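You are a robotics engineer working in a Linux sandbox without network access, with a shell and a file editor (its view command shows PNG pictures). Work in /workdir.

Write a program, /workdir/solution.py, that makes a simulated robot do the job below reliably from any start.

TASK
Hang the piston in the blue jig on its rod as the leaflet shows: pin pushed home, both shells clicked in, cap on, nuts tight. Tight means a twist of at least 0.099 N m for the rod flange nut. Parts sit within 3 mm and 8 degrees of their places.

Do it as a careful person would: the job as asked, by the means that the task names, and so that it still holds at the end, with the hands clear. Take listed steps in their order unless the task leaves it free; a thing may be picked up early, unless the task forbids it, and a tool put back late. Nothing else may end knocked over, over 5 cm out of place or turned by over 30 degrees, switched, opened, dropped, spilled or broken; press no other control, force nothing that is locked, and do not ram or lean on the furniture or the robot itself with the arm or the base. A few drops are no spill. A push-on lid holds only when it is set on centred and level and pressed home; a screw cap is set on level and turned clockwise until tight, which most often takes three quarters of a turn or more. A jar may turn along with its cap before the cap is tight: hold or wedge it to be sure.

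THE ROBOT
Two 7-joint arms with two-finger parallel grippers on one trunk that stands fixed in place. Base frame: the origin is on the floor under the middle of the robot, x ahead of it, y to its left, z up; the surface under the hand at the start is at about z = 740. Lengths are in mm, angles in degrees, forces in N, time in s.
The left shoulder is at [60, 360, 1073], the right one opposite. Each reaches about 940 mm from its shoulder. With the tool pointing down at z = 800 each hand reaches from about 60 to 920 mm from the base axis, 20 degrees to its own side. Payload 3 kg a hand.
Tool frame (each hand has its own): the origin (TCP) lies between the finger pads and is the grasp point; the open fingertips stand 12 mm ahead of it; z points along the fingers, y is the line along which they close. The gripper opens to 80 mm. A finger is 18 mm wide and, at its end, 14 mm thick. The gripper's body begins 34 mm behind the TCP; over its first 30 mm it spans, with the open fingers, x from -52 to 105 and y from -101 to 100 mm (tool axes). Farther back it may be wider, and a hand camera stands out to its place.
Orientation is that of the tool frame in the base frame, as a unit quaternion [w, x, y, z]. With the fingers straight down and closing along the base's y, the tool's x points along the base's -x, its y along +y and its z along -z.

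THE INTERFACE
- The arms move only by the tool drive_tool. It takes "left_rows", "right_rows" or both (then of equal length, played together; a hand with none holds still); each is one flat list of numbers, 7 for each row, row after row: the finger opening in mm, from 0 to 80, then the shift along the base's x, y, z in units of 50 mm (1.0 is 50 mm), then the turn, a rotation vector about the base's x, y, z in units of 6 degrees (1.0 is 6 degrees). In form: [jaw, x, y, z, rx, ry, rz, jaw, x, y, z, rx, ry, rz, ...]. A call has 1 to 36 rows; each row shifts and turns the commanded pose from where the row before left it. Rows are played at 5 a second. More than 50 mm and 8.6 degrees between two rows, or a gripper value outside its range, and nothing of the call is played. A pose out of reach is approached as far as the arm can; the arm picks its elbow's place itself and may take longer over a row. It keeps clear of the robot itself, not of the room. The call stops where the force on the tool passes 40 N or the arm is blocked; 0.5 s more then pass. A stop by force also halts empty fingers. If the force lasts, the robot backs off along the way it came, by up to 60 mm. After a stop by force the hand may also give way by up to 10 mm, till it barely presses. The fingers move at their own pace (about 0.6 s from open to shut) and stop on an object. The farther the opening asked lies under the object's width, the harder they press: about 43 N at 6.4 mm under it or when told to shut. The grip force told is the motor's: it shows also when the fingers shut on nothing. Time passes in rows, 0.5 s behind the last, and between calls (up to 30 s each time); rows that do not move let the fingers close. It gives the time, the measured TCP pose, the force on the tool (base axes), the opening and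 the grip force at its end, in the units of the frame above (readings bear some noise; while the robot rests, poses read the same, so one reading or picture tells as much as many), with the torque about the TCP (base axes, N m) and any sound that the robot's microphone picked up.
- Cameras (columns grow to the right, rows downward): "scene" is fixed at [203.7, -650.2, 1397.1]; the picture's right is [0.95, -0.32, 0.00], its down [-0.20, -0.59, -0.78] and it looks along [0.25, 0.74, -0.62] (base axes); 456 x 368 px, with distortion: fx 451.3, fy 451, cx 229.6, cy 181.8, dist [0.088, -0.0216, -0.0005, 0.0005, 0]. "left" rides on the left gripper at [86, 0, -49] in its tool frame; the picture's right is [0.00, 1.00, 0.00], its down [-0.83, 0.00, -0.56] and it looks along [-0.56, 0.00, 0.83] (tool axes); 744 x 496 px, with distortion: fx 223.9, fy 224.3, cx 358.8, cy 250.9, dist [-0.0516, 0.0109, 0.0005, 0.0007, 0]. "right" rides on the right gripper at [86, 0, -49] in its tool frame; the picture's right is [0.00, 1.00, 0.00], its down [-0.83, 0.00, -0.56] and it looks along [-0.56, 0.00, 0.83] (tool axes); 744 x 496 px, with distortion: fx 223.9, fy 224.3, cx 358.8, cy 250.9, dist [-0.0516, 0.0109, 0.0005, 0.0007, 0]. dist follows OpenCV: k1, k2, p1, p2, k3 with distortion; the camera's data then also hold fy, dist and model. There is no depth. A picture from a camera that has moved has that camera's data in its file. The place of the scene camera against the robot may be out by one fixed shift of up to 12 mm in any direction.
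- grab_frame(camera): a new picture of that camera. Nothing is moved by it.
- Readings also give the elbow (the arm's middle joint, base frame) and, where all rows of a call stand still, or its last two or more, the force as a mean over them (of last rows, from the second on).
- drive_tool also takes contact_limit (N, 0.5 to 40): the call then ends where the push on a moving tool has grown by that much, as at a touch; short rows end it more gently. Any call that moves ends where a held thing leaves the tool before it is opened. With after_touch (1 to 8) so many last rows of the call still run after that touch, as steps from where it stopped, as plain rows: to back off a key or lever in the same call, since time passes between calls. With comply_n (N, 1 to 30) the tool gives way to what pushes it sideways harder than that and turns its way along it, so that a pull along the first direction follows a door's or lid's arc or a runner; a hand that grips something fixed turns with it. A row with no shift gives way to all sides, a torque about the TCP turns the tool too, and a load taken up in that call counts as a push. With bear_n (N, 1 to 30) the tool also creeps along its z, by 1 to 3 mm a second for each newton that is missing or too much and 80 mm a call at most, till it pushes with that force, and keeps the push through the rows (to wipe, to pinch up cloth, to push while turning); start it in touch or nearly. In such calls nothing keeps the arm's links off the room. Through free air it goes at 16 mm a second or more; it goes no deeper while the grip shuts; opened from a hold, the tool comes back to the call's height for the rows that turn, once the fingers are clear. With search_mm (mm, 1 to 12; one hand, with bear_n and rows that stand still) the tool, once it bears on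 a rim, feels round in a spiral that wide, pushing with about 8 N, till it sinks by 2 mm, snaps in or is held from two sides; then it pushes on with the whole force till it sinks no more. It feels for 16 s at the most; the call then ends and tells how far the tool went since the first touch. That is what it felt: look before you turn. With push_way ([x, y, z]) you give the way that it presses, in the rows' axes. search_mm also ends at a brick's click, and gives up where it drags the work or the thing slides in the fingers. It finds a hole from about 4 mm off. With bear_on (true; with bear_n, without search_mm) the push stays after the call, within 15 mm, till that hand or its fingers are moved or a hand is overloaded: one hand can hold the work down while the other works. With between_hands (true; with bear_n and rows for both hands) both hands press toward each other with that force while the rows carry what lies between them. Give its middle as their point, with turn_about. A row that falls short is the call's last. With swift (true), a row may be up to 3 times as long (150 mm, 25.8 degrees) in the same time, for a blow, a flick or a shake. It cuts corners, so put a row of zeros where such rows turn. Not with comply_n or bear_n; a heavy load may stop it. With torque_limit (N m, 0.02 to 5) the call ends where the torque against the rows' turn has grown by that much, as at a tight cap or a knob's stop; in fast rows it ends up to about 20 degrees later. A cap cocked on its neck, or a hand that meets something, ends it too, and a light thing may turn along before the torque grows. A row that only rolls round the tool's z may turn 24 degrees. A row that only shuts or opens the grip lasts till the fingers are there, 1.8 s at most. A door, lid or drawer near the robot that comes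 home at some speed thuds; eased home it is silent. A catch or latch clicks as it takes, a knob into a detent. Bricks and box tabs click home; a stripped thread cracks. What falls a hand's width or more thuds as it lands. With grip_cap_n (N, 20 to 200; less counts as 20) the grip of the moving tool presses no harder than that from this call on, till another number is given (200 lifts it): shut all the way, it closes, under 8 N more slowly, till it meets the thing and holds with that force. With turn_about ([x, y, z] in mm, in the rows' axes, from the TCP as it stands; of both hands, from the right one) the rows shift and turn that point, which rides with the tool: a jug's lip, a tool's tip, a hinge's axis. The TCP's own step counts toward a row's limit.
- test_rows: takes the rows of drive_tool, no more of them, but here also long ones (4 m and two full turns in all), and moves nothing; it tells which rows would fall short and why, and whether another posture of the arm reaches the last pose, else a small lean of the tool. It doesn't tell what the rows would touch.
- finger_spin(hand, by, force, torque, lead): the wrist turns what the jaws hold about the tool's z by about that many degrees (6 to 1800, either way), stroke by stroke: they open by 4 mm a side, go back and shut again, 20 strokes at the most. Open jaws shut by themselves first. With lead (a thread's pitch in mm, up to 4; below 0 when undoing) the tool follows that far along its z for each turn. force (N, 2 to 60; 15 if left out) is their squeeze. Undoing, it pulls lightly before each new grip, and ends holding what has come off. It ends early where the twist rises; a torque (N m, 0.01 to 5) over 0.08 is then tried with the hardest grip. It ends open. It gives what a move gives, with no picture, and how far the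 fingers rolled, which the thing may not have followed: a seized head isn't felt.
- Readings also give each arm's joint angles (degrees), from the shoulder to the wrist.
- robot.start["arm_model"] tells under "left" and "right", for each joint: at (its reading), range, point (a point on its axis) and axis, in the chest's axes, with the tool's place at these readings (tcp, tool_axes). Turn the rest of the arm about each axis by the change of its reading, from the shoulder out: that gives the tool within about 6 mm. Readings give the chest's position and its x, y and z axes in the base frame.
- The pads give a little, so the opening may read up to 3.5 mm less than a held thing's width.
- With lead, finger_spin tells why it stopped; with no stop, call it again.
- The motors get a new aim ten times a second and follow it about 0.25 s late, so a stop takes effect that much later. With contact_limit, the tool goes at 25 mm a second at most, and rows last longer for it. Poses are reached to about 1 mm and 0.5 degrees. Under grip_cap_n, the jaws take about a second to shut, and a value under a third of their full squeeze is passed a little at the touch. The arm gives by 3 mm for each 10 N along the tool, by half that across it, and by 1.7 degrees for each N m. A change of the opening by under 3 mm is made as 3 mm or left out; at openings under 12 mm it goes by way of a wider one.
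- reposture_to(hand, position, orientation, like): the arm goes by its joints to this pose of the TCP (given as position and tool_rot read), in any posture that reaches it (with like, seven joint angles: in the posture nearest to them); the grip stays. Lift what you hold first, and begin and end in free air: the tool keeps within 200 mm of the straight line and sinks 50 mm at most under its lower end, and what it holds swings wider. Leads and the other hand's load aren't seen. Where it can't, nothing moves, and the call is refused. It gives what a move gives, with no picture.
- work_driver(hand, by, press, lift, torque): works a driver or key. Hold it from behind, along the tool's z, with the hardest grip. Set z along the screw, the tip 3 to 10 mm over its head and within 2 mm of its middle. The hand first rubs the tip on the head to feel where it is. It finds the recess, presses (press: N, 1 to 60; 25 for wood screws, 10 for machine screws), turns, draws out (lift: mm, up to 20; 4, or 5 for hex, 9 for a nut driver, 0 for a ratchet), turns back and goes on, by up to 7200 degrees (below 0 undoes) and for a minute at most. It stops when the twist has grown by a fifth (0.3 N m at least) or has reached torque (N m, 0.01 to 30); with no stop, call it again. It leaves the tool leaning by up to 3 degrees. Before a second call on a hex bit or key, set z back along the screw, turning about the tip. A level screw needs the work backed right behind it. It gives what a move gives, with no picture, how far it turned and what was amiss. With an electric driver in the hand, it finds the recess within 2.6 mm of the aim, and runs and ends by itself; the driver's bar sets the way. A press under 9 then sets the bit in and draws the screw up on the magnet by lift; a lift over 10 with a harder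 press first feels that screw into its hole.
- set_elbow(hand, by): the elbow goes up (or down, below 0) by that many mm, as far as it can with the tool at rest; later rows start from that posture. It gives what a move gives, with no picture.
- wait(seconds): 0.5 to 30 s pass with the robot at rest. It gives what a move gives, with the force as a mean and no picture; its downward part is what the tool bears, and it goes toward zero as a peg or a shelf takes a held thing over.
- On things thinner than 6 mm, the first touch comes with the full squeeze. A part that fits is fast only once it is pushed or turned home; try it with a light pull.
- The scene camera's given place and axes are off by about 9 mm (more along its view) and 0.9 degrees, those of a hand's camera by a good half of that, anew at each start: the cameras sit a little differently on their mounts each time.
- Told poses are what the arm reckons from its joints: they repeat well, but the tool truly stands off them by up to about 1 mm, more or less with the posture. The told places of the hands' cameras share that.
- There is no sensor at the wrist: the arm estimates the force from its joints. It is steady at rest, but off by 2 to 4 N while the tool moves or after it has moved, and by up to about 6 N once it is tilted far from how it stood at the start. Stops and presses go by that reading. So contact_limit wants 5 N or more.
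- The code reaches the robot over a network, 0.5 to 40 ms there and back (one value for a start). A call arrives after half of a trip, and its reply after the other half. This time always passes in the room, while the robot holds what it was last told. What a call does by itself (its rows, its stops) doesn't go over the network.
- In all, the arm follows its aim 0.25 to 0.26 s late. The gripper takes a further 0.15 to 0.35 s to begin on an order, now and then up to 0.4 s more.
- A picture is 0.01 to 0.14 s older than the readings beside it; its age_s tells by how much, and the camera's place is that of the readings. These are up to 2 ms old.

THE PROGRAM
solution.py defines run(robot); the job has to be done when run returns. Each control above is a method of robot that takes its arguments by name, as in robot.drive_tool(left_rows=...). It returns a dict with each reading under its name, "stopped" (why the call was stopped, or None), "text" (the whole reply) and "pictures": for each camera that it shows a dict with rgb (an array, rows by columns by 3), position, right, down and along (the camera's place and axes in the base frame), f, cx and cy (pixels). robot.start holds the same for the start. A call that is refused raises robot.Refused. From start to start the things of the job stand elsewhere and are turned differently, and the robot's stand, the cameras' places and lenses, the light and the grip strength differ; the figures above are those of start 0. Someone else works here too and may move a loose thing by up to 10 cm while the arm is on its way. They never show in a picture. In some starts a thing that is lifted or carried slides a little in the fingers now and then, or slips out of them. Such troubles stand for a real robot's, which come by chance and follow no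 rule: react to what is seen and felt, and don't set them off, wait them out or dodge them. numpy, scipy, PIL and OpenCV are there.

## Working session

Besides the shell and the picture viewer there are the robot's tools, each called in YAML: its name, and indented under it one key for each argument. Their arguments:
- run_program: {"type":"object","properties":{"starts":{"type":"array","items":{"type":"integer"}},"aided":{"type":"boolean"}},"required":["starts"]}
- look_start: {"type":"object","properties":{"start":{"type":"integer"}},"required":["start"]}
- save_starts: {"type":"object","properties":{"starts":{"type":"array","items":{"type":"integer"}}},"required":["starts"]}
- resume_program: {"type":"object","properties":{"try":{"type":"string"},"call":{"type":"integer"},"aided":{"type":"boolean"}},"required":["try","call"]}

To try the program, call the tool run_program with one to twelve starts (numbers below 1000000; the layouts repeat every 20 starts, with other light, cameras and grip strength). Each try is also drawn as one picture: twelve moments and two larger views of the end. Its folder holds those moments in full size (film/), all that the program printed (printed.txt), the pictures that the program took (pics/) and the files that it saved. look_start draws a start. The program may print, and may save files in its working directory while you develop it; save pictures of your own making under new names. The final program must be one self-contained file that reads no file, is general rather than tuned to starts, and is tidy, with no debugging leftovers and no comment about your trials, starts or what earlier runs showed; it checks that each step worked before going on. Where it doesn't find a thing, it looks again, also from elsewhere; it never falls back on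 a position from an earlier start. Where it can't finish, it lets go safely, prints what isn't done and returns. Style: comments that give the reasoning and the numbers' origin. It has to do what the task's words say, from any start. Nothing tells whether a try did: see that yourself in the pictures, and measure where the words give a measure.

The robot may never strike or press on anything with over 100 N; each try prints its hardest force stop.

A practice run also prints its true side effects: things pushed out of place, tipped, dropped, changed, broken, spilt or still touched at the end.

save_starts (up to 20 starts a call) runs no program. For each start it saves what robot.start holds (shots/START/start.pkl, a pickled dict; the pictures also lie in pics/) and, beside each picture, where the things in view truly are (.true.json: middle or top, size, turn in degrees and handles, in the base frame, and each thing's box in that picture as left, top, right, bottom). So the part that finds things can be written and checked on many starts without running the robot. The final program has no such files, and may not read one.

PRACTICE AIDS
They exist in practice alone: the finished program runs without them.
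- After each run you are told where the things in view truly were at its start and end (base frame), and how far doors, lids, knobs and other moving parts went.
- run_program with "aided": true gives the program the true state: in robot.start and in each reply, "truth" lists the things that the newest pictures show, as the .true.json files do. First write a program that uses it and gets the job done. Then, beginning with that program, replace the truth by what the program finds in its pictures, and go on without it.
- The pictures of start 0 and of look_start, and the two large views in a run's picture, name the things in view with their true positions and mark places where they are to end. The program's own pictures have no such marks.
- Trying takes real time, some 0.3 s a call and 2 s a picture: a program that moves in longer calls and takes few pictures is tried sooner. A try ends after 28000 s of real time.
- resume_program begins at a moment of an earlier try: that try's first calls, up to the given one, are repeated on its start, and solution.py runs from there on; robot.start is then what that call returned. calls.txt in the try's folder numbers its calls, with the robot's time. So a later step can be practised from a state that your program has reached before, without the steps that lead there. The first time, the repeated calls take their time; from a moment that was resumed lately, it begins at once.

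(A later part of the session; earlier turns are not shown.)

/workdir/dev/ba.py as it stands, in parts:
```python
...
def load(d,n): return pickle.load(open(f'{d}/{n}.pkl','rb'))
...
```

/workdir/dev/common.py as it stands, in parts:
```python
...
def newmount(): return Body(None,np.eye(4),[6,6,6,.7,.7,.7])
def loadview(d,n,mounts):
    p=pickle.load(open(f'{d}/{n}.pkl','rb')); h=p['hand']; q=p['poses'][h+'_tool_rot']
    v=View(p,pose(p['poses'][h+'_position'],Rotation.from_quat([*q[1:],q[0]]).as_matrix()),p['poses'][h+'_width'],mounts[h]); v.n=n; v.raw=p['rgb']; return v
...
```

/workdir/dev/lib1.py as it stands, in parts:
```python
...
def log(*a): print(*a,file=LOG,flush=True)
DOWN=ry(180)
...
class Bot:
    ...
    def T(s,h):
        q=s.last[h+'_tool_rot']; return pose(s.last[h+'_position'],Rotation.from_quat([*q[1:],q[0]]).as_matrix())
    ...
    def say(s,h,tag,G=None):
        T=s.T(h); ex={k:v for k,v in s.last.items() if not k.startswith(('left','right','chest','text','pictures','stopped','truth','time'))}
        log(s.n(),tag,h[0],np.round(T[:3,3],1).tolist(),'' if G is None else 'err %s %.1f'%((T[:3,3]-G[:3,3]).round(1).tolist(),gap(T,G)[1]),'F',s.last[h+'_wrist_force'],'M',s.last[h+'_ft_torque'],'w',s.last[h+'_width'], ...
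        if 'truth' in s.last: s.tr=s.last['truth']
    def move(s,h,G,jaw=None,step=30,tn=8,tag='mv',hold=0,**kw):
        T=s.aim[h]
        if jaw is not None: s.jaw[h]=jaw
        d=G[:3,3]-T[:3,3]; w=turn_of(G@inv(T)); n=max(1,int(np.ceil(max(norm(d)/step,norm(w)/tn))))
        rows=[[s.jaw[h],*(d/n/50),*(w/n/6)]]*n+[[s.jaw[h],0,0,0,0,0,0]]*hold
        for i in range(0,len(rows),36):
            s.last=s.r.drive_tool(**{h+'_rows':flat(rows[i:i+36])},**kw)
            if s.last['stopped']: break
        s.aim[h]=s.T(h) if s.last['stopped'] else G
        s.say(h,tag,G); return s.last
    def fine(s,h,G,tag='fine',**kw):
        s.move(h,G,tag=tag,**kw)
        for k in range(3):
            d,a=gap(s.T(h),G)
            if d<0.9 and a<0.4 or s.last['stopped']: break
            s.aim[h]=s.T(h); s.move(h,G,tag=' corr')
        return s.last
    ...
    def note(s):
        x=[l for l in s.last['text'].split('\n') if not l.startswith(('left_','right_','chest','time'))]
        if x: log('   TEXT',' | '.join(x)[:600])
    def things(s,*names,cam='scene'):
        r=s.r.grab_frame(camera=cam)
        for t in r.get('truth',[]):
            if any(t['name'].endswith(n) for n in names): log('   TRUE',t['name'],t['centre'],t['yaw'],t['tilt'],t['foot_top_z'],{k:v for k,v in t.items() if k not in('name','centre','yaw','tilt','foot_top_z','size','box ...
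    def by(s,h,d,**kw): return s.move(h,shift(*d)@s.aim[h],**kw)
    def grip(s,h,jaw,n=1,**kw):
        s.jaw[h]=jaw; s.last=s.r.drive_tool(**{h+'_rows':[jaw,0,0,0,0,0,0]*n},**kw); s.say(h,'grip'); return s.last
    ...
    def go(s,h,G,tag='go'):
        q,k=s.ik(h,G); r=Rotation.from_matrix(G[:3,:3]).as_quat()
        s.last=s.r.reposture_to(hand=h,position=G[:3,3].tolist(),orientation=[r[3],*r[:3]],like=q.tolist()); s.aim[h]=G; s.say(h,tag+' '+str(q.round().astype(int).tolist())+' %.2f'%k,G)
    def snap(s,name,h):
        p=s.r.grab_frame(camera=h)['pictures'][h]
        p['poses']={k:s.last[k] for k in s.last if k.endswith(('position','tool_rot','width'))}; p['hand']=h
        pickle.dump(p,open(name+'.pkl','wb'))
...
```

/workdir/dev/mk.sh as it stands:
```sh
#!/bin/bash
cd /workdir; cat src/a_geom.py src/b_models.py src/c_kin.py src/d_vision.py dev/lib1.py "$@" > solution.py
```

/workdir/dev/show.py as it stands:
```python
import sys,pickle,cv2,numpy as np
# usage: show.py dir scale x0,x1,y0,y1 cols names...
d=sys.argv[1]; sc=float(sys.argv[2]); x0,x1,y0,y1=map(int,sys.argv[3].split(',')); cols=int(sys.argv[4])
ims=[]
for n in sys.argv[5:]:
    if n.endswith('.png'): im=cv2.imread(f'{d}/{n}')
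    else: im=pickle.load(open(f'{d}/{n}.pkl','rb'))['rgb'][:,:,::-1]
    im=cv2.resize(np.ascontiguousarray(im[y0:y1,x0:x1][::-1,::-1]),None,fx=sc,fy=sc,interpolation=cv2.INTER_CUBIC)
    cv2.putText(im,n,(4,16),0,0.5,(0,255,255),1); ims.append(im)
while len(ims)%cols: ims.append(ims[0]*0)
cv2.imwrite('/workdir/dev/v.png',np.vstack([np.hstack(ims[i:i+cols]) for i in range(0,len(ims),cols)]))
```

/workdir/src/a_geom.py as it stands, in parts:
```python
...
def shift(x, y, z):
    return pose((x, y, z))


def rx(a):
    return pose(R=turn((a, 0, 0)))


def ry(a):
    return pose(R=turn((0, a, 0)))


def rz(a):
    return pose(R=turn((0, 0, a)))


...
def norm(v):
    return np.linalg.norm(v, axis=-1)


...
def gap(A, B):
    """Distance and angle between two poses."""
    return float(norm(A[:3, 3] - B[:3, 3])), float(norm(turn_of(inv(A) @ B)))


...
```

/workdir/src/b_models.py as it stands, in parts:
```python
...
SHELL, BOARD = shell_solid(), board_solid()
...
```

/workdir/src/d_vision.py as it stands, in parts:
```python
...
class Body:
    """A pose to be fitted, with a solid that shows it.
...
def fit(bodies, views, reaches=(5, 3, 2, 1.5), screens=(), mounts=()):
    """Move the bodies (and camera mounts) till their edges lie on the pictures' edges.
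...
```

```bash
cd /workdir && cut -c1-290 runs/012_start0/log.txt;  python3 dev/show.py runs/012_start0 1.5 230,510,150,420 4 c0 c1 c2 c3 c4 c5 c6
```

```text
 go [22, -8, -7, 157, -2, 30, -74] 1.05 r [440.4, -260.2, 899.9] err [0.4, -0.2, -0.1] 0.4 F [-1.4, -0.9, -1.7] M [-0.09, -0.25, -0.1] w 54.5 0.2 J [25, -8, -10, 157, -2, 30, -74] t 107.3  
 mv r [432.4, -254.1, 798.6] err [-0.6, 0.8, -0.6] 0.1 F [-0.3, 0.0, 0.1] M [-0.05, -0.19, 0.24] w 34.4 0.1 J [22, 12, -2, 155, 50, 14, -119] t 108.6  
 mv r [432.3, -254.9, 774.1] err [-0.7, -0.0, -0.1] 0.1 F [-0.2, -0.1, 1.7] M [-0.17, -0.1, 0.24] w 34.4 0.0 J [17, 17, 4, 153, 56, 11, -125] t 110.2  
   TRUE copper bearing shell [433.0, -272.0, 751.0] -180.0 11 [736.0, 766.0] {}
 grip r [432.3, -254.9, 774.1]  F [-0.1, 0.2, 1.5] M [-0.19, -0.09, 0.25] w 16.7 42.8 J [17, 17, 4, 153, 56, 11, -125] t 111.4  
   TRUE copper bearing shell [433.0, -272.0, 751.0] -179.0 11 [736.0, 766.0] {}
 mv r [432.7, -254.9, 814.0] err [-0.3, -0.0, -0.2] 0.1 F [-0.3, -0.3, -1.1] M [-0.07, -0.17, -0.09] w 16.7 42.7 J [21, 9, -2, 156, 43, 16, -113] t 112.4  
 mv r [432.2, -255.3, 983.9] err [-0.8, -0.4, -0.3] 0.2 F [-0.4, -1.3, -3.5] M [0.21, -0.12, 0.0] w 16.7 42.9 J [17, -22, -4, 156, 13, 44, -87] t 114.2  
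 mv r [500.8, 21.1, 993.2] err [0.3, -0.3, 0.0] 0.4 F [-0.3, -2.0, 0.2] M [0.19, -0.15, 0.0] w 16.7 43.1 J [27, 11, 14, 117, -3, 53, -47] t 117.4  
 fine r [500.2, 21.6, 933.1] err [-0.3, 0.2, -0.1] 0.4 F [-0.2, -1.5, -0.6] M [0.15, -0.28, -0.01] w 16.7 43.1 J [28, 16, 14, 119, -5, 45, -46] t 119.1  
   TRUE copper bearing shell [500.0, 1.0, 911.0] -179.0 7 [897.0, 925.0] {}
 mv r [500.4, 21.2, 907.2] err [-0.1, -0.2, 1.0] 0.2 F [-1.0, -1.4, 3.3] M [0.18, -0.25, 0.19] w 16.7 43.3 J [28, 19, 13, 120, -6, 42, -45] t 121.5  
   TRUE short connecting rod [501.0, 0.0, 851.0] 0.0 0 [769.0, 933.0] {}
   TRUE copper bearing shell [501.0, 1.0, 885.0] -180.0 7 [872.0, 899.0] {}
 grip r [500.3, 20.9, 906.2]  F [0.1, -1.1, 0.8] M [0.15, -0.13, 0.23] w 23.6 0.0 J [28, 19, 13, 120, -6, 42, -45] t 123.1  
   TRUE short connecting rod [501.0, 0.0, 851.0] 0.0 0 [769.0, 933.0] {}
   TRUE copper bearing shell [501.0, 0.0, 885.0] -178.0 0 [874.0, 896.0] {}
 mv r [500.3, 21.7, 951.5] err [-0.2, 0.3, 0.3] 0.2 F [0.2, 0.4, -1.3] M [-0.12, -0.01, -0.1] w 23.6 0.0 J [27, 14, 14, 119, -5, 47, -46] t 124.0  
   TRUE short connecting rod [501.0, 0.0, 851.0] 0.0 0 [769.0, 933.0] {}
   TRUE copper bearing shell [501.0, 0.0, 885.0] -178.0 0 [874.0, 896.0] {}
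 mv r [500.3, 21.2, 1000.8] err [-0.2, -0.2, -0.4] 0.2 F [-0.5, -1.2, -0.4] M [0.01, -0.16, 0.0] w 23.6 0.2 J [27, 10, 14, 116, -3, 54, -47] t 125.1  
 mv r [503.3, 0.6, 989.9] err [0.4, 0.6, 0.1] 0.2 F [-0.8, 0.2, -1.3] M [-0.08, -0.05, 0.06] w 0.0 33.2 J [27, 34, 5, 83, 20, 102, 30] t 128.3  
 mv r [503.3, 0.2, 909.4] err [0.4, 0.2, -0.4] 0.4 F [-2.6, -0.9, -0.5] M [0.04, -0.25, 0.0] w 0.0 33.5 J [28, 39, 3, 86, 20, 95, 26] t 129.4  
 mv r [503.8, 0.8, 895.6] err [0.9, 0.8, 15.8] 0.3 F [-0.5, -1.8, 2.1] M [0.24, -0.29, -0.13] w 0.0 33.1 J [29, 40, 3, 86, 20, 93, 26] t 132.1 stopped in row 10 (right hand): the force on the tool change 
   TEXT right joints allow a turn about the tool's z of: [100.0, -280.0] | stopped in row 10 (right hand): the force on the tool changed by as much as was asked; the commanded pose now lies on the row's line, as far along as the tool got
   TRUE short connecting rod [501.0, 0.0, 851.0] 0.0 0 [769.0, 933.0] {}
   TRUE copper bearing shell [501.0, 1.0, 885.0] -179.0 1 [873.0, 896.0] {}
 mv r [503.8, 0.4, 895.4] err [0.9, 0.4, 15.6] 0.2 F [-0.5, -0.9, 1.2] M [0.12, -0.16, -0.1] w 0.0 33.3 J [28, 40, 4, 87, 20, 93, 26] t 133.7 stopped in row 5 (right hand): the force on the tool changed 
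   TEXT right joints allow a turn about the tool's z of: [100.0, -280.0] | stopped in row 5 (right hand): the force on the tool changed by as much as was asked; the commanded pose now lies on the row's line, as far along as the tool got
   TRUE short connecting rod [501.0, 0.0, 851.0] 0.0 0 [769.0, 933.0] {}
   TRUE copper bearing shell [501.0, 0.0, 885.0] -179.0 1 [873.0, 896.0] {}
 mv r [504.3, 0.4, 895.1] err [1.4, 0.4, 15.3] 0.3 F [-0.3, -0.6, 2.9] M [0.06, 0.1, -0.02] w 0.0 33.4 J [28, 40, 4, 87, 20, 93, 26] t 135.7 stopped in row 7 (right hand): the force on the tool changed 
   TEXT right joints allow a turn about the tool's z of: [100.0, -280.0] | stopped in row 7 (right hand): the force on the tool changed by as much as was asked; the commanded pose now lies on the row's line, as far along as the tool got
   TRUE short connecting rod [501.0, 0.0, 851.0] 0.0 0 [769.0, 933.0] {}
   TRUE copper bearing shell [501.0, 0.0, 885.0] 180.0 1 [873.0, 896.0] {}
 mv r [504.0, 1.6, 893.8] err [1.1, 1.6, 14.0] 0.3 F [-0.9, -0.5, 3.5] M [0.23, -0.08, -0.13] w 0.0 33.4 J [28, 40, 4, 86, 20, 93, 26] t 138.2 stopped in row 8 (right hand): the force on the tool changed {'heard': 'snap'}
   TEXT right joints allow a turn about the tool's z of: [100.0, -280.0] | heard: snap | stopped in row 8 (right hand): the force on the tool changed by as much as was asked; the commanded pose now lies on the row's line, as far along as the tool got
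   TRUE short connecting rod [501.0, 0.0, 851.0] 0.0 0 [769.0, 933.0] {}
   TRUE copper bearing shell [501.0, 1.0, 884.0] -180.0 0 [872.0, 895.0] {}
 mv r [504.0, 1.9, 892.0] err [1.1, 1.9, 12.2] 0.2 F [-3.8, 0.7, 32.3] M [0.3, -0.07, -0.03] w 0.0 33.0 J [28, 41, 4, 86, 20, 93, 26] t 140.4  
   TEXT right joints allow a turn about the tool's z of: [100.0, -280.0]
   TRUE short connecting rod [501.0, 1.0, 851.0] 0.0 0 [769.0, 933.0] {}
   TRUE copper bearing shell [501.0, 1.0, 883.0] -180.0 0 [872.0, 895.0] {}
 mv r [501.8, -2.0, 908.1] err [-1.1, -2.0, -1.7] 0.6 F [-1.4, -0.9, -2.7] M [0.09, 0.01, -0.06] w 0.0 33.4 J [28, 39, 4, 87, 19, 94, 27] t 141.2  
   TRUE short connecting rod [501.0, 0.0, 851.0] 0.0 0 [769.0, 933.0] {}
   TRUE copper bearing shell [501.0, 0.0, 884.0] -180.0 0 [872.0, 895.0] {}
```

View /workdir/dev/v.png

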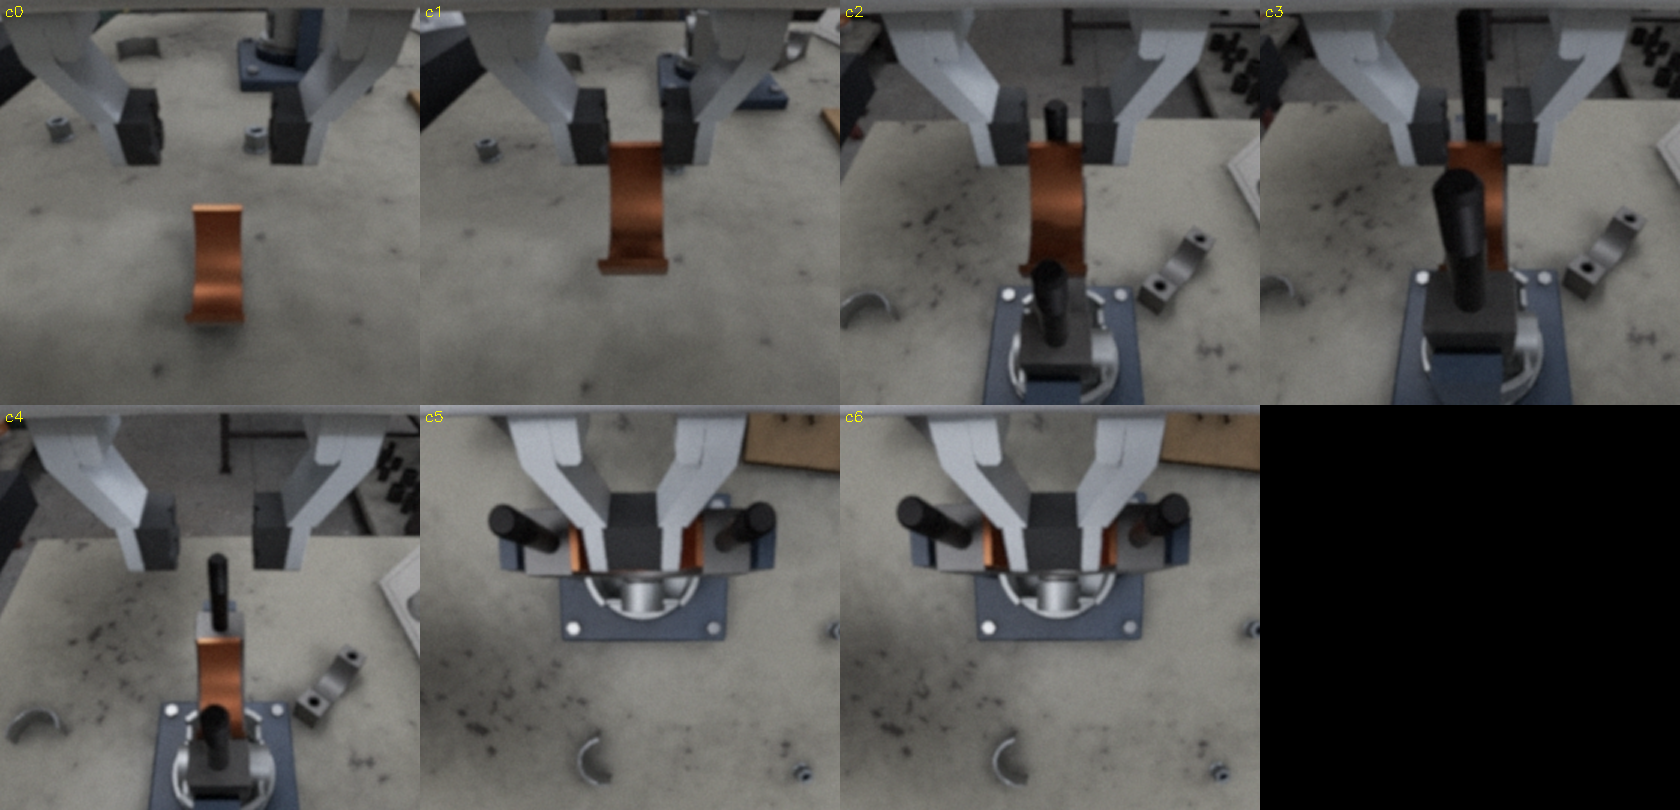

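```bash
cd /workdir && tail -1 runs/012_start0/calls.txt; cat > dev/t_ag.py <<'E'
from common import *
cal=pickle.load(open('dev/cal0.pkl','rb'))
M={h:newmount() for h in('left','right')}
for h in M: M[h].T=cal[0,h][0]
vs=[loadview('runs/004_start0',n,M) for n in('ag','ag_b','j6','j0')]
best=None
for yaw in range(-130,-40,15):
    b=Body(SHELL,shift(342,44,749)@rz(yaw)@ry(90)@shift(0,0,11),[5,5,1,.1,.1,15],pivot=(0,0,-11))
    fit([b],vs); print(yaw,b.score,b.T[:3,3],np.degrees(np.arctan2(b.T[1,2],b.T[0,2])))
E
python3 dev/t_ag.py
```

```text
147 141.2 s grab_frame
-130 0.11512290295957689 [337.38  34.48 748.73] -130.86179906962957
-115 0.1782541764478639 [340.34  32.92 749.23] -114.51065395859924
-100 0.27298170232803115 [342.23  33.11 748.09] -92.94250528118347
-85 0.5527703072037009 [344.68  33.12 748.91] -78.65201417663897
-70 0.5530275869497896 [344.72  33.12 748.87] -78.62674265656948
-55 0.2667939000036739 [346.36  33.81 749.43] -60.146671528954755
```

```bash
cd /workdir && cat > dev/e12.py <<'E'
J=shift(500.5,0,783)
BIG=J@shift(0,0,112)
def run(robot):
    b=Bot(robot); b.jaw['left']=32; b.jaw['right']=0
    b.by('right',(0,0,100)); b.go('right',shift(400,-380,1080)@DOWN)
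    h='left'; N='silver bearing shell'
    S=shift(344.7,33.1,749)@rz(-78.6)@ry(90)
    G=shift(-13,0,-1)@ry(90+48)
    b.grip(h,58)
    b.go(h,shift(0,0,200)@S@G)
    b.move(h,shift(0,0,20)@S@G)
    b.move(h,S@G,contact_limit=8)
    b.grip(h,0)
    b.by(h,(0,0,30))
    S=shift(400,160,762.5)@rz(-90)@ry(16)
    b.by(h,(55,127,0))
    b.move(h,shift(0,0,15)@S@G)
    b.move(h,shift(0,0,1.5)@S@G,contact_limit=6,step=3)
    b.grip(h,54)
    b.by(h,(0,0,40))
    b.snap('s0',h)
    r=robot.grab_frame(camera=h)
    t=[t for t in r['truth'] if t['name']==N][0]; log(t)
    c=t['centre']; sg=np.sign(c[0]-400)
    S=shift(400+sg*4.3,c[1],762.1)@rz(-90)@rx(-11*sg)
    C=shift(593.6,77.9,768)@rz(-42.4)
    G=shift(0,-sg*21.4,8.2)@rz(90)@DOWN
    if sg>0: G=G@rz(0)
    b.go(h,shift(0,0,140)@S@G)
    b.move(h,shift(0,0,25)@S@G,jaw=34)
    b.snap('s1',h)
    b.move(h,S@G,contact_limit=8)
    b.grip(h,0)
    b.by(h,(0,0,210))
    D=C if (C@G)[0,0]>0 else C@rz(180)
    b.go(h,shift(0,0,200)@D@G)
    b.move(h,shift(0,0,30)@D@G)
    b.snap('s2',h)
    b.things(N,'cap',cam=h)
    b.move(h,shift(0,0,4)@D@G,contact_limit=6,step=3)
    b.things(N,'cap',cam=h)
    b.grip(h,24)
    b.by(h,(0,0,15))
    b.things(N,'cap',cam=h)
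    b.snap('s3',h)
    G=D@shift(0,0,12.2)@rz(90)@DOWN
    b.move(h,shift(0,0,10)@G,jaw=0)
    b.move(h,shift(0,0,-10)@G)
    for f in (6,20,26,32,38):
        b.move(h,shift(0,0,-35)@G,contact_limit=f,step=2); b.note()
        b.things(N,'cap',cam=h)
        if b.last.get('heard'): break
    b.by(h,(0,0,40))
    b.snap('s4',h)
E
dev/mk.sh dev/e12.py
```

```text
(no output)
```

resume_program:
  try: "012_start0"
  call: 147
  aided: true

```text
start 0: the program ran to its end; ended at 193 s after 45 calls; force stops 2, the hardest at 43 N; side effects: none; picture: runs/013_start0/film.png
truly, at the start (base frame, mm): short connecting rod middle [406.0, 174.0, 751.0], turned -149.0 degrees; short wrist pin middle [614.0, -113.0, 757.0], turned -96.0 degrees; rod cap middle [593.0, 78.0, 754.0], turned -42.0 degrees; copper bearing shell middle [570.0, -300.0, 749.0], turned 143.0 degrees; silver bearing shell middle [342.0, 44.0, 749.0], turned 119.0 degrees; rod flange nut middle [326.0, -141.0, 746.0], turned -169.0 degrees; rod flange nut middle [453.0, -159.0, 746.0], turned -152.0 degrees; shell board middle [610.0, -153.0, 751.0], turned 174.0 degrees; leaflet middle [798.0, 22.0, 873.0], turned -82.0 degrees; new piston middle [500.0, 0.0, 779.0], turned -180.0 degrees; scrap tray middle [530.0, -430.0, 755.0], turned -90.0 degrees
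truly, at the end (base frame, mm): short connecting rod middle [501.0, 0.0, 851.0], turned 0.0 degrees; short wrist pin middle [499.0, 0.0, 783.0], turned -90.0 degrees; rod cap middle [591.0, 80.0, 754.0], turned -43.0 degrees; copper bearing shell middle [501.0, 0.0, 884.0], turned 180.0 degrees; silver bearing shell middle [353.0, 163.0, 751.0], turned 100.0 degrees; rod flange nut middle [326.0, -141.0, 746.0], turned -169.0 degrees; rod flange nut middle [453.0, -159.0, 746.0], turned -152.0 degrees; new piston middle [500.0, 0.0, 779.0], turned 180.0 degrees; leaflet middle [798.0, 22.0, 873.0], turned -82.0 degrees; shell board middle [612.0, -153.0, 751.0], turned 175.0 degrees; scrap tray middle [530.0, -430.0, 755.0], turned -90.0 degrees; wear plate middle [350.0, -545.0, 743.0], turned -90.0 degrees
```

```bash
cd /workdir && grep -v "joints allow.*\]$" runs/013_start0/log.txt | cut -c1-230 ;  python3 dev/show.py runs/013_start0 1.5 230,510,150,420 5 s0 s1 s2 s3 s4; tail -1 runs/013_start0/calls.txt
```

```text
 mv r [504.1, 2.2, 1022.0] err [-0.1, 0.1, 0.5] 0.1 F [-1.0, -0.1, -2.3] M [-0.05, -0.04, -0.12] w 0.0 0.0 J [27, 32, 5, 82, 21, 105, 30] t 141.7  {'stops so far': '1, the hardest at 43 N'}
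 go [0, -38, -3, 153, -2, 65, -1] 0.74 r [400.3, -380.1, 1080.2] err [0.3, -0.1, 0.2] 0.3 F [-1.1, -0.3, 0.0] M [0.09, -0.16, 0.02] w 0.0 0.1 J [0, -38, -3, 153, -2, 65, -1] t 144.5  {'stops so far': '1, the hardest at 43 N'}
 grip l [380.0, 330.3, 1050.4]  F [-1.3, 0.1, 0.1] M [0.06, 0.04, 0.07] w 57.8 0.0 J [-11, -42, 16, 159, 12, 63, -5] t 145.6  {'stops so far': '1, the hardest at 43 N'}
 go [40, 17, 18, 115, -19, 96, -13] 0.49 l [344.3, 33.8, 962.3] err [-0.2, -0.3, 0.3] 0.2 F [-0.7, -1.7, 0.4] M [0.18, 0.16, 0.14] w 57.8 0.0 J [40, 17, 18, 115, -19, 96, -13] t 148.0  {'stops so far': '1, the hardest at 43 N'}
 mv l [344.0, 34.3, 782.6] err [-0.5, 0.2, 0.6] 0.2 F [-0.8, -1.3, 1.2] M [0.1, -0.06, 0.07] w 57.8 0.2 J [41, 37, 15, 114, -26, 78, -5] t 149.8  {'stops so far': '1, the hardest at 43 N'}
 mv l [344.4, 34.0, 762.0] err [-0.1, -0.1, 0.0] 0.3 F [-1.0, -2.2, 0.1] M [-0.03, 0.08, 0.27] w 57.8 0.0 J [41, 40, 15, 113, -26, 77, -4] t 151.1  {'stops so far': '1, the hardest at 43 N'}
 grip l [344.3, 34.0, 762.1]  F [-1.0, -2.2, 0.1] M [-0.05, 0.1, 0.26] w 43.3 43.0 J [41, 40, 15, 113, -26, 77, -4] t 153.0  {'stops so far': '1, the hardest at 43 N'}
 mv l [344.7, 34.1, 792.0] err [0.2, 0.0, 0.0] 0.1 F [0.4, -3.1, -0.8] M [0.21, 0.23, 0.09] w 43.3 42.9 J [41, 36, 16, 115, -25, 79, -5] t 153.8  {'stops so far': '1, the hardest at 43 N'}
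 mv l [386.9, 135.8, 792.6] err [-12.6, -25.3, 0.6] 0.8 F [-1.6, -0.4, 1.8] M [-0.15, 0.2, 0.29] w 43.2 42.5 J [34, 29, 11, 127, -32, 71, -10] t 155.3 stopped in row 5 (left hand): the force on the tool passed i {'stops so far': '
 mv l [398.5, 165.5, 780.7] err [-1.5, -7.3, 0.6] 0.7 F [-1.4, 1.0, -0.4] M [-0.03, -0.45, 0.24] w 43.2 42.8 J [-38, 33, 49, 160, -15, -5, -70] t 157.8  {'stops so far': '2, the hardest at 43 N'}
 mv l [398.9, 165.9, 767.0] err [-1.1, -6.9, 0.4] 0.5 F [-1.8, 1.2, 0.0] M [-0.25, -0.08, 0.33] w 43.2 42.4 J [-35, 35, 45, 159, -15, -7, -71] t 159.3  {'stops so far': '2, the hardest at 43 N'}
 grip l [399.0, 166.7, 767.1]  F [-1.4, 1.4, 0.3] M [-0.14, -0.19, 0.26] w 54.2 0.1 J [-35, 35, 45, 159, -16, -7, -71] t 160.3  {'stops so far': '2, the hardest at 43 N'}
 mv l [399.2, 166.7, 807.0] err [-0.8, -6.1, 0.4] 0.6 F [-1.8, 0.5, -0.4] M [0.04, -0.2, 0.26] w 54.2 0.0 J [-48, 30, 58, 161, -16, 0, -68] t 161.2  {'stops so far': '2, the hardest at 43 N'}
{'name': 'silver bearing shell', 'centre': [401.0, 161.0, 751.0], 'size': [18.0, 45.0, 22.0], 'yaw': 89.0, 'tilt': 11, 'foot_top_z': [736.0, 766.0]}
 go [-1, -9, 31, 152, 14, 46, 19] 0.78 l [385.1, 160.9, 914.5] err [0.2, -0.1, 0.3] 0.3 F [-0.4, -0.3, 1.1] M [0.3, 0.11, 0.22] w 54.2 0.0 J [0, -9, 30, 152, 14, 46, 20] t 164.1  {'stops so far': '2, the hardest at 43 N'}
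 mv l [385.1, 160.7, 799.7] err [0.2, -0.3, 0.5] 0.3 F [-0.6, -0.7, 0.6] M [0.18, 0.05, 0.05] w 34.2 0.1 J [1, 14, 27, 152, -2, 26, 30] t 165.4  {'stops so far': '2, the hardest at 43 N'}
 mv l [385.1, 161.0, 774.3] err [0.2, 0.0, 0.1] 0.2 F [-2.0, -1.4, -0.6] M [0.25, -0.2, 0.23] w 34.2 0.0 J [3, 18, 23, 151, -7, 22, 33] t 167.0  {'stops so far': '2, the hardest at 43 N'}
 grip l [385.1, 161.1, 774.3]  F [-1.9, -1.5, -0.6] M [0.24, -0.19, 0.23] w 16.7 43.4 J [3, 18, 23, 151, -7, 22, 33] t 168.3  {'stops so far': '2, the hardest at 43 N'}
 mv l [384.0, 161.2, 881.7] err [-0.9, 0.2, -102.5] 0.2 F [-1.5, -0.4, 0.1] M [0.09, -0.04, 0.3] w 0.0 30.9 J [-1, -3, 32, 153, 11, 40, 21] t 169.7 stopped in row 4 (left hand): the held thing left the tool;  {'stops so far': '2, 
 go [-2, 19, 30, 111, -12, 53, -99] 0.46 l [607.9, 93.8, 976.4] err [-0.1, 0.1, 0.2] 0.2 F [-1.2, -0.2, 0.4] M [0.09, -0.17, 0.31] w 0.0 31.3 J [-3, 18, 31, 112, -12, 53, -98] t 173.3  {'stops so far': '2, the hardest at 43 N'}
 mv l [607.5, 93.5, 805.8] err [-0.5, -0.2, -0.4] 0.1 F [-0.2, -0.4, 0.1] M [0.02, -0.14, 0.24] w 0.0 31.1 J [3, 36, 23, 113, -24, 35, -91] t 175.0  {'stops so far': '2, the hardest at 43 N'}
   TRUE rod cap [593.0, 78.0, 754.0] -42.0 0 [740.0, 768.0] {}
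   TRUE silver bearing shell [353.0, 163.0, 751.0] 100.0 11 [736.0, 766.0] {}
 mv l [608.0, 93.7, 780.4] err [-0.0, -0.0, 0.2] 0.2 F [-1.0, 0.4, 0.3] M [-0.11, -0.18, 0.08] w 0.0 31.3 J [4, 40, 21, 112, -25, 33, -90] t 177.4  {'stops so far': '2, the hardest at 43 N'}
   TRUE rod cap [593.0, 78.0, 754.0] -42.0 0 [740.0, 768.0] {}
   TRUE silver bearing shell [353.0, 163.0, 751.0] 100.0 11 [736.0, 766.0] {}
 grip l [607.9, 93.6, 780.3]  F [-1.3, -0.1, -0.3] M [-0.06, -0.14, 0.03] w 24.0 0.1 J [4, 40, 21, 112, -25, 33, -90] t 178.6  {'stops so far': '2, the hardest at 43 N'}
 mv l [607.9, 94.0, 794.4] err [-0.1, 0.3, -0.8] 0.1 F [-1.5, -1.0, 0.4] M [0.17, -0.08, 0.1] w 24.0 0.0 J [4, 38, 22, 112, -24, 34, -90] t 179.3  {'stops so far': '2, the hardest at 43 N'}
   TRUE rod cap [593.0, 78.0, 754.0] -42.0 0 [740.0, 768.0] {}
   TRUE silver bearing shell [353.0, 163.0, 751.0] 100.0 11 [736.0, 766.0] {}
 mv l [593.8, 78.2, 790.3] err [0.2, 0.3, 0.1] 0.2 F [-1.1, -0.3, 0.7] M [0.06, -0.31, 0.33] w 0.0 33.8 J [5, 38, 22, 114, -25, 33, -88] t 180.6  {'stops so far': '2, the hardest at 43 N'}
 mv l [594.2, 77.8, 770.8] err [0.6, -0.1, 0.6] 0.1 F [-1.4, -0.4, 0.2] M [0.17, -0.17, 0.26] w 0.0 33.2 J [6, 40, 21, 112, -26, 32, -87] t 181.4  {'stops so far': '2, the hardest at 43 N'}
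 mv l [593.6, 77.3, 759.8] err [0.0, -0.6, 14.6] 0.1 F [-1.7, 0.2, 0.3] M [0.15, -0.32, 0.16] w 0.0 33.6 J [7, 42, 20, 112, -27, 31, -87] t 183.5 stopped in row 8 (left hand): the force on the tool changed  {'stops so far': '2, th
   TEXT left joints allow a turn about the tool's z of: [140.0, -260.0] | stops so far: 2, the hardest at 43 N | stopped in row 8 (left hand): the force on the tool changed by as much as was asked; the commanded pose now lies on t
   TRUE rod cap [593.0, 78.0, 754.0] -42.0 0 [740.0, 768.0] {}
   TRUE silver bearing shell [353.0, 163.0, 751.0] 100.0 11 [736.0, 766.0] {}
 mv l [594.2, 77.6, 759.8] err [0.6, -0.3, 14.6] 0.1 F [0.2, -0.4, 1.1] M [0.07, 0.09, 0.33] w 0.0 33.4 J [7, 42, 20, 112, -27, 31, -87] t 185.2 stopped in row 6 (left hand): the force on the tool changed  {'stops so far': '2, the
   TEXT left joints allow a turn about the tool's z of: [140.0, -260.0] | stops so far: 2, the hardest at 43 N | stopped in row 6 (left hand): the force on the tool changed by as much as was asked; the commanded pose now lies on t
   TRUE rod cap [593.0, 78.0, 754.0] -42.0 0 [740.0, 768.0] {}
   TRUE silver bearing shell [353.0, 163.0, 751.0] 100.0 11 [736.0, 766.0] {}
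 mv l [593.9, 77.6, 759.8] err [0.3, -0.3, 14.6] 0.1 F [-0.7, 0.0, 0.6] M [0.17, -0.16, 0.2] w 0.0 33.7 J [7, 42, 20, 112, -27, 31, -87] t 187.0 stopped in row 6 (left hand): the force on the tool changed  {'stops so far': '2, the
   TEXT left joints allow a turn about the tool's z of: [140.0, -260.0] | stops so far: 2, the hardest at 43 N | stopped in row 6 (left hand): the force on the tool changed by as much as was asked; the commanded pose now lies on t
   TRUE rod cap [593.0, 78.0, 754.0] -42.0 0 [740.0, 768.0] {}
   TRUE silver bearing shell [353.0, 163.0, 751.0] 100.0 11 [736.0, 766.0] {}
 mv l [595.0, 76.7, 759.6] err [1.4, -1.2, 14.4] 0.3 F [-1.0, 0.7, 3.3] M [0.17, -0.21, 0.1] w 0.0 33.0 J [7, 42, 20, 112, -27, 31, -87] t 189.5 stopped in row 8 (left hand): the force on the tool changed  {'stops so far': '2, the
   TEXT left joints allow a turn about the tool's z of: [140.0, -260.0] | stops so far: 2, the hardest at 43 N | stopped in row 8 (left hand): the force on the tool changed by as much as was asked; the commanded pose now lies on t
   TRUE rod cap [593.0, 78.0, 754.0] -42.0 0 [740.0, 768.0] {}
   TRUE silver bearing shell [353.0, 163.0, 751.0] 100.0 11 [736.0, 766.0] {}
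 mv l [594.2, 77.7, 759.5] err [0.6, -0.2, 14.3] 0.5 F [-6.0, 3.0, 31.5] M [0.32, 0.0, 0.35] w 0.0 33.0 J [6, 42, 20, 112, -27, 31, -87] t 191.7  {'stops so far': '2, the hardest at 43 N'}
   TEXT left joints allow a turn about the tool's z of: [140.0, -260.0] | stops so far: 2, the hardest at 43 N
   TRUE rod cap [593.0, 79.0, 754.0] -42.0 0 [740.0, 768.0] {}
   TRUE silver bearing shell [353.0, 163.0, 751.0] 100.0 11 [736.0, 766.0] {}
 mv l [591.5, 79.6, 784.8] err [-2.1, 1.7, -0.4] 0.6 F [-0.5, 0.7, 0.1] M [-0.1, 0.03, 0.06] w 0.0 33.2 J [5, 38, 22, 113, -25, 33, -88] t 192.8  {'stops so far': '2, the hardest at 43 N'}
192 192.8 s grab_frame
```

View /workdir/dev/v.png

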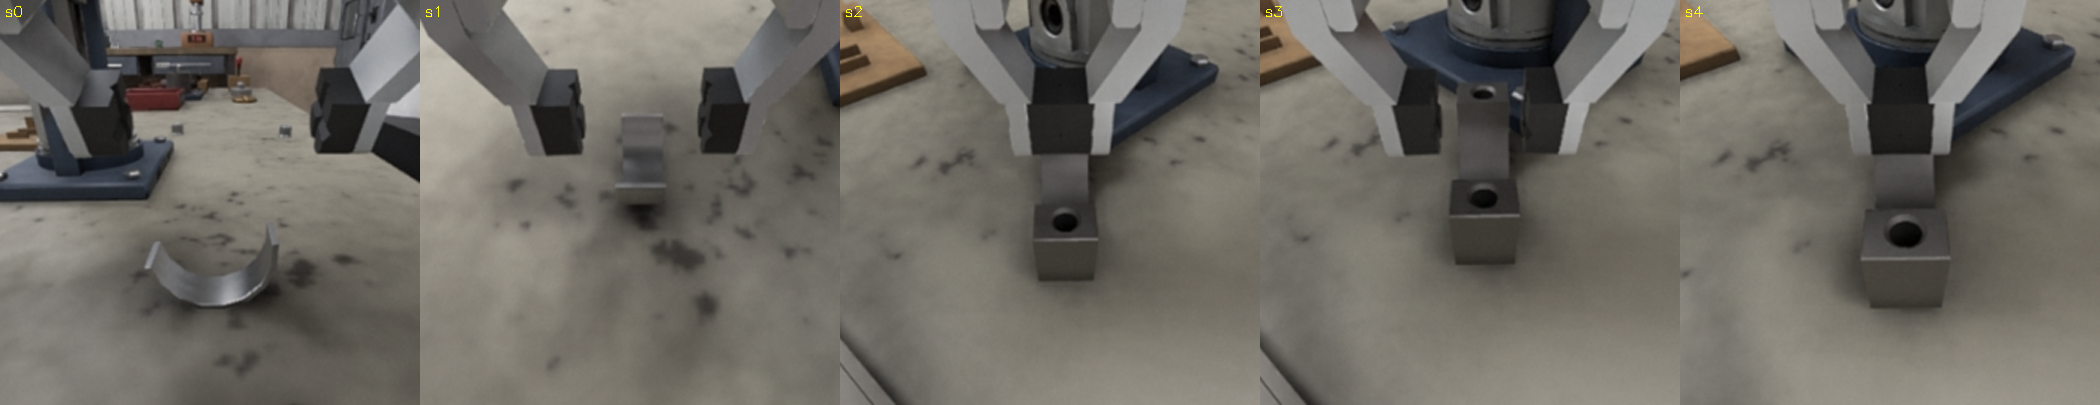

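```bash
cd /workdir && sed -n 158,168p runs/013_start0/calls.txt; sed -i "s/'truth','time'))/'truth','time','stops so'))/" dev/lib1.py; cat > dev/e13.py <<'E'
def run(robot):
    b=Bot(robot); b.jaw['left']=34; b.jaw['right']=0
    h='left'; N='silver bearing shell'
    S=shift(404.3,161,762.1)@rz(-90)@rx(-11)
    for d in (12,9,6,4):
        G=shift(0,-20.5,12.2-d)@rz(90)@DOWN
        b.move(h,shift(0,0,25)@S@G,jaw=34)
        b.move(h,S@G,contact_limit=8)
        b.grip(h,0)
        b.things(N,cam=h)
        b.by(h,(0,0,150),step=40)
        b.things(N,cam=h)
        b.by(h,(0,100,0),step=40); b.by(h,(0,-100,0),step=40)
        b.last=robot.wait(seconds=8)
        b.things(N,cam=h)
        b.snap('d%d'%d,h)
        b.move(h,shift(0,0,1)@S@G)
        b.grip(h,34)
        b.things(N,cam=h)
E
dev/mk.sh dev/e13.py
```

```text
158 159.3 s drive_tool
159 160.3 s drive_tool
160 161.2 s drive_tool
161 161.2 s grab_frame
162 161.3 s grab_frame
163 164.1 s reposture_to
164 165.4 s drive_tool
165 165.5 s grab_frame
166 167.0 s drive_tool
167 168.3 s drive_tool
168 169.7 s drive_tool
```

resume_program:
  try: "013_start0"
  call: 165
  aided: true

```text
start 0: the program ran to its end; ended at 240 s after 56 calls; force stops 1, the hardest at 40 N; side effects: none; picture: runs/014_start0/film.png
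truly, at the start (base frame, mm): short connecting rod middle [406.0, 174.0, 751.0], turned -149.0 degrees; short wrist pin middle [614.0, -113.0, 757.0], turned -96.0 degrees; rod cap middle [593.0, 78.0, 754.0], turned -42.0 degrees; copper bearing shell middle [570.0, -300.0, 749.0], turned 143.0 degrees; silver bearing shell middle [342.0, 44.0, 749.0], turned 119.0 degrees; rod flange nut middle [326.0, -141.0, 746.0], turned -169.0 degrees; rod flange nut middle [453.0, -159.0, 746.0], turned -152.0 degrees; shell board middle [610.0, -153.0, 751.0], turned 174.0 degrees; leaflet middle [798.0, 22.0, 873.0], turned -82.0 degrees; new piston middle [500.0, 0.0, 779.0], turned -180.0 degrees; scrap tray middle [530.0, -430.0, 755.0], turned -90.0 degrees
truly, at the end (base frame, mm): short connecting rod middle [501.0, 0.0, 851.0], turned 0.0 degrees; short wrist pin middle [499.0, 0.0, 783.0], turned -90.0 degrees; rod cap middle [593.0, 78.0, 754.0], turned -42.0 degrees; copper bearing shell middle [501.0, 0.0, 884.0], turned 180.0 degrees; silver bearing shell middle [343.0, 166.0, 751.0], turned 104.0 degrees; rod flange nut middle [326.0, -141.0, 746.0], turned -169.0 degrees; rod flange nut middle [453.0, -159.0, 746.0], turned -152.0 degrees; new piston middle [500.0, 0.0, 779.0], turned 180.0 degrees; scrap tray middle [530.0, -430.0, 755.0], turned -90.0 degrees; wear plate middle [350.0, -545.0, 743.0], turned -90.0 degrees; shell board middle [612.0, -153.0, 751.0], turned 175.0 degrees; leaflet middle [798.0, 22.0, 873.0], turned -82.0 degrees
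```

```bash
cd /workdir && grep -v "joints allow.*\]$" runs/014_start0/log.txt | sed 's/ F \[.*\] w / w /' | cut -c1-170
```

```text
 mv l [384.0, 161.5, 790.6] err [-0.2, 0.5, -0.6] 0.4 w 34.2 0.0 J [1, 15, 26, 153, -3, 24, 30] t 166.3  
 mv l [383.9, 160.8, 766.1] err [-0.3, -0.2, -0.1] 0.4 w 34.2 0.0 J [4, 20, 22, 151, -7, 20, 33] t 167.9  
 grip l [384.0, 160.8, 766.0]  w 17.2 42.7 J [4, 20, 22, 151, -7, 20, 33] t 169.0  
   TRUE silver bearing shell [401.0, 161.0, 751.0] 91.0 11 [736.0, 766.0] {}
 mv l [383.0, 160.8, 913.9] err [-1.2, -0.2, -2.3] 0.4 w 0.0 30.7 J [-1, -9, 32, 152, 15, 46, 19] t 170.5 stopped in row 4 (left hand): the held thing left the tool;  
   TRUE silver bearing shell [358.0, 169.0, 751.0] 104.0 14 [735.0, 768.0] {}
 mv l [383.7, 260.9, 913.6] err [0.7, 0.1, -0.3] 0.1 w 0.0 31.0 J [-6, -16, 23, 159, 13, 46, 6] t 171.6  
 mv l [382.3, 160.4, 913.4] err [-0.7, -0.4, -0.5] 0.3 w 0.0 30.7 J [0, -9, 31, 152, 14, 46, 19] t 172.8  
   TRUE silver bearing shell [353.0, 168.0, 751.0] 104.0 11 [736.0, 766.0] {}
 mv l [383.8, 161.2, 767.1] err [-0.4, 0.2, -0.1] 0.3 w 0.0 31.1 J [4, 20, 22, 151, -8, 21, 34] t 183.0  
 grip l [384.3, 160.9, 767.4]  w 34.0 0.0 J [4, 20, 22, 151, -8, 21, 34] t 184.1  
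   TRUE silver bearing shell [343.0, 166.0, 751.0] 104.0 11 [736.0, 766.0] {}
 mv l [384.6, 161.2, 794.2] err [-0.2, 0.2, 0.0] 0.4 w 34.0 0.0 J [2, 14, 26, 152, -4, 25, 31] t 185.1  
 mv l [385.0, 160.6, 768.9] err [0.2, -0.4, -0.3] 0.4 w 34.0 0.1 J [4, 20, 22, 151, -8, 21, 34] t 186.6  
 grip l [385.0, 160.9, 769.2]  w 0.0 33.4 J [4, 20, 22, 151, -8, 21, 34] t 187.7  
   TRUE silver bearing shell [343.0, 166.0, 751.0] 104.0 11 [736.0, 766.0] {}
 mv l [385.0, 160.9, 918.9] err [0.2, -0.1, -0.3] 0.3 w 0.0 33.8 J [0, -10, 31, 152, 14, 47, 19] t 189.1  
   TRUE silver bearing shell [343.0, 166.0, 751.0] 104.0 11 [736.0, 766.0] {}
 mv l [384.3, 260.7, 918.8] err [-0.5, -0.3, -0.4] 0.2 w 0.0 32.9 J [-8, -16, 25, 159, 14, 48, 6] t 190.3  
 mv l [384.6, 160.4, 919.5] err [-0.2, -0.6, 0.3] 0.3 w 0.0 33.5 J [-3, -10, 33, 152, 15, 47, 19] t 191.5  
   TRUE silver bearing shell [343.0, 166.0, 751.0] 104.0 11 [736.0, 766.0] {}
 mv l [384.3, 160.8, 769.4] err [-0.5, -0.2, -0.8] 0.3 w 0.0 33.2 J [1, 20, 25, 151, -10, 21, 35] t 201.7  
 grip l [384.4, 160.9, 769.6]  w 34.0 0.1 J [1, 20, 25, 151, -10, 21, 35] t 202.8  
   TRUE silver bearing shell [343.0, 166.0, 751.0] 104.0 11 [736.0, 766.0] {}
 mv l [385.6, 160.7, 796.5] err [0.2, -0.3, -0.6] 0.2 w 34.0 0.2 J [-2, 14, 29, 152, -4, 25, 31] t 203.6  
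 mv l [385.8, 160.7, 772.1] err [0.4, -0.3, 0.0] 0.3 w 34.0 0.1 J [1, 19, 25, 151, -9, 22, 34] t 205.1  
 grip l [385.8, 160.7, 772.0]  w 0.0 33.7 J [1, 19, 25, 151, -9, 22, 34] t 206.3  
   TRUE silver bearing shell [343.0, 166.0, 751.0] 104.0 11 [736.0, 766.0] {}
 mv l [385.1, 160.8, 921.8] err [-0.3, -0.2, -0.3] 0.0 w 0.0 33.8 J [-4, -11, 34, 152, 15, 48, 18] t 207.6  
   TRUE silver bearing shell [343.0, 166.0, 751.0] 104.0 11 [736.0, 766.0] {}
 mv l [385.0, 261.1, 921.8] err [-0.4, 0.1, -0.3] 0.2 w 0.0 33.6 J [-10, -17, 28, 158, 15, 49, 5] t 208.8  
 mv l [384.9, 160.3, 922.0] err [-0.5, -0.7, -0.1] 0.1 w 0.0 33.5 J [-5, -11, 36, 152, 16, 48, 18] t 210.1  
   TRUE silver bearing shell [343.0, 166.0, 751.0] 104.0 11 [736.0, 766.0] {}
 mv l [384.8, 160.8, 773.1] err [-0.6, -0.2, 0.0] 0.2 w 0.0 32.4 J [-1, 19, 27, 151, -11, 22, 36] t 220.2  
 grip l [385.0, 160.8, 773.2]  w 34.0 0.1 J [-1, 19, 27, 151, -11, 22, 36] t 221.4  
   TRUE silver bearing shell [343.0, 166.0, 751.0] 104.0 11 [736.0, 766.0] {}
 mv l [385.6, 161.5, 799.0] err [-0.1, 0.5, -0.1] 0.0 w 34.0 0.0 J [-4, 14, 31, 152, -6, 25, 32] t 222.1  
 mv l [385.6, 160.7, 774.1] err [-0.1, -0.3, 0.0] 0.1 w 34.0 0.0 J [-1, 19, 27, 151, -10, 22, 35] t 223.7  
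 grip l [385.6, 160.7, 774.1]  w 0.0 33.3 J [-1, 19, 27, 151, -10, 22, 35] t 224.8  
   TRUE silver bearing shell [343.0, 166.0, 751.0] 104.0 11 [736.0, 766.0] {}
 mv l [385.6, 161.1, 924.1] err [-0.1, 0.1, 0.0] 0.2 w 0.0 33.5 J [-6, -11, 37, 152, 16, 48, 17] t 226.2  
   TRUE silver bearing shell [343.0, 166.0, 751.0] 104.0 11 [736.0, 766.0] {}
 mv l [385.6, 260.7, 923.8] err [-0.1, -0.3, -0.3] 0.3 w 0.0 33.1 J [-13, -18, 30, 158, 16, 49, 4] t 227.3  
 mv l [386.0, 160.4, 924.2] err [0.3, -0.6, 0.1] 0.3 w 0.0 33.2 J [-8, -11, 38, 151, 16, 49, 17] t 228.5  
   TRUE silver bearing shell [343.0, 166.0, 751.0] 104.0 11 [736.0, 766.0] {}
 mv l [385.2, 160.9, 774.8] err [-0.5, -0.1, -0.3] 0.3 w 0.0 33.3 J [-3, 20, 29, 151, -12, 22, 37] t 238.6  
 grip l [385.4, 160.9, 774.5]  w 34.0 0.1 J [-3, 20, 29, 151, -12, 22, 37] t 240.0  
   TRUE silver bearing shell [343.0, 166.0, 751.0] 104.0 11 [736.0, 766.0] {}
```

```bash
cd /workdir && tail -1 runs/014_start0/calls.txt; python3 - <<'E'
s=open('dev/lib1.py').read()
s=s.replace("        s.say(h,tag,G); return s.last\n    def fine","        s.say(h,tag,G)\n        if not s.last['stopped'] and gap(s.T(h),G)[0]>1.6 and norm(s.last[h+'_wrist_force'])<7: s.aim[h]=s.T(h)\n        return s.last\n    def fine")
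open('dev/lib1.py','w').write(s)
E
cat > dev/e14.py <<'E'
J=shift(500.5,0,783)
BIG=J@shift(0,0,112)
def run(robot):
    b=Bot(robot); b.jaw['left']=34; b.jaw['right']=0
    h='left'; N='silver bearing shell'
    S=shift(341,165.5,762.1)@rz(104)
    G=shift(0,0,-9.3)@rz(-90)@DOWN
    b.by(h,(0,0,50))
    b.move(h,shift(0,0,30)@S@G,jaw=34)
    b.move(h,S@G,contact_limit=6)
    b.grip(h,0)
    b.things(N,cam=h)
    b.snap('s0',h)
    b.by(h,(0,0,210))
    b.things(N,cam=h)
    C=shift(593.3,77.9,768)@rz(-42.4)
    D=C if (C@G)[0,0]>0 else C@rz(180)
    b.go(h,shift(0,0,220)@D@G)
    b.move(h,shift(0,0,30)@D@G)
    b.snap('s2',h)
    b.things(N,'cap',cam=h)
    b.move(h,shift(0,0,2)@D@G,contact_limit=6,step=3)
    b.things(N,'cap',cam=h)
    b.grip(h,24)
    b.by(h,(0,0,25))
    b.things(N,'cap',cam=h)
    b.snap('s3',h)
    G=D@shift(0,0,12.2)@rz(-90)@DOWN
    b.move(h,shift(0,0,10)@G,jaw=0)
    b.move(h,shift(0,0,-10)@G)
    for f in (6,20,26,32,38):
        b.move(h,shift(0,0,-35)@G,contact_limit=f,step=2); b.note()
        b.things(N,'cap',cam=h)
        if b.last.get('heard'): break
    b.by(h,(0,0,40))
    b.snap('s4',h)
    # cap to the work spot
    b.grip(h,40)
    G=shift(0,-26,4)@rz(-90)@DOWN
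    b.move(h,shift(0,0,30)@D@G); b.move(h,D@G,contact_limit=8); b.grip(h,0); b.by(h,(0,0,30)); b.things(N,'cap',cam=h)
    b.by(h,(0,150,0))
    W=shift(480,230,768)@rz(90)
    b.move(h,shift(0,0,30)@W@G)
    b.move(h,shift(0,0,0.3)@W@G,contact_limit=6); b.grip(h,30); b.things(N,'cap',cam=h)
    # first quarter turn: the lug at local -y is at world +x
    G=shift(0,-28,-3)@rx(48)@rz(-90)@DOWN
    b.move(h,W@G); b.grip(h,0); b.snap('f0',h)
    b.by(h,(0,0,50))
    W2=shift(480,230,778.5)@rz(90)@rx(-90)
    b.move(h,shift(0,0,15)@W2@G); b.things(N,'cap',cam=h)
    b.move(h,shift(0,0,-1)@W2@G,contact_limit=6,step=3); b.grip(h,32); b.things(N,'cap',cam=h)
    G2=shift(0,-28,-14)@rx(138)@rz(-90)@DOWN
    b.move(h,W2@G2); b.things(N,'cap',cam=h); b.snap('f1',h); b.grip(h,0); b.by(h,(0,0,60)); b.things(N,'cap',cam=h)
    b.by(h,(0,0,160))
    F=BIG@rx(180)
    log(F@G2,F@rz(180)@G2)
    for F in (F,F@rz(180)):
        if (F@G2)[1,3]>0: break
    b.go(h,shift(0,60,100)@F@G2)
    b.fine(h,shift(0,0,45)@F@G2); b.snap('f2',h); b.things(N,'cap','rod',cam=h)
    b.move(h,shift(0,0,-3)@F@G2,contact_limit=8,step=3); b.things(N,'cap','rod',cam=h); b.snap('f3',h)
E
dev/mk.sh dev/e14.py
```

```text
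221 240.0 s grab_frame
```

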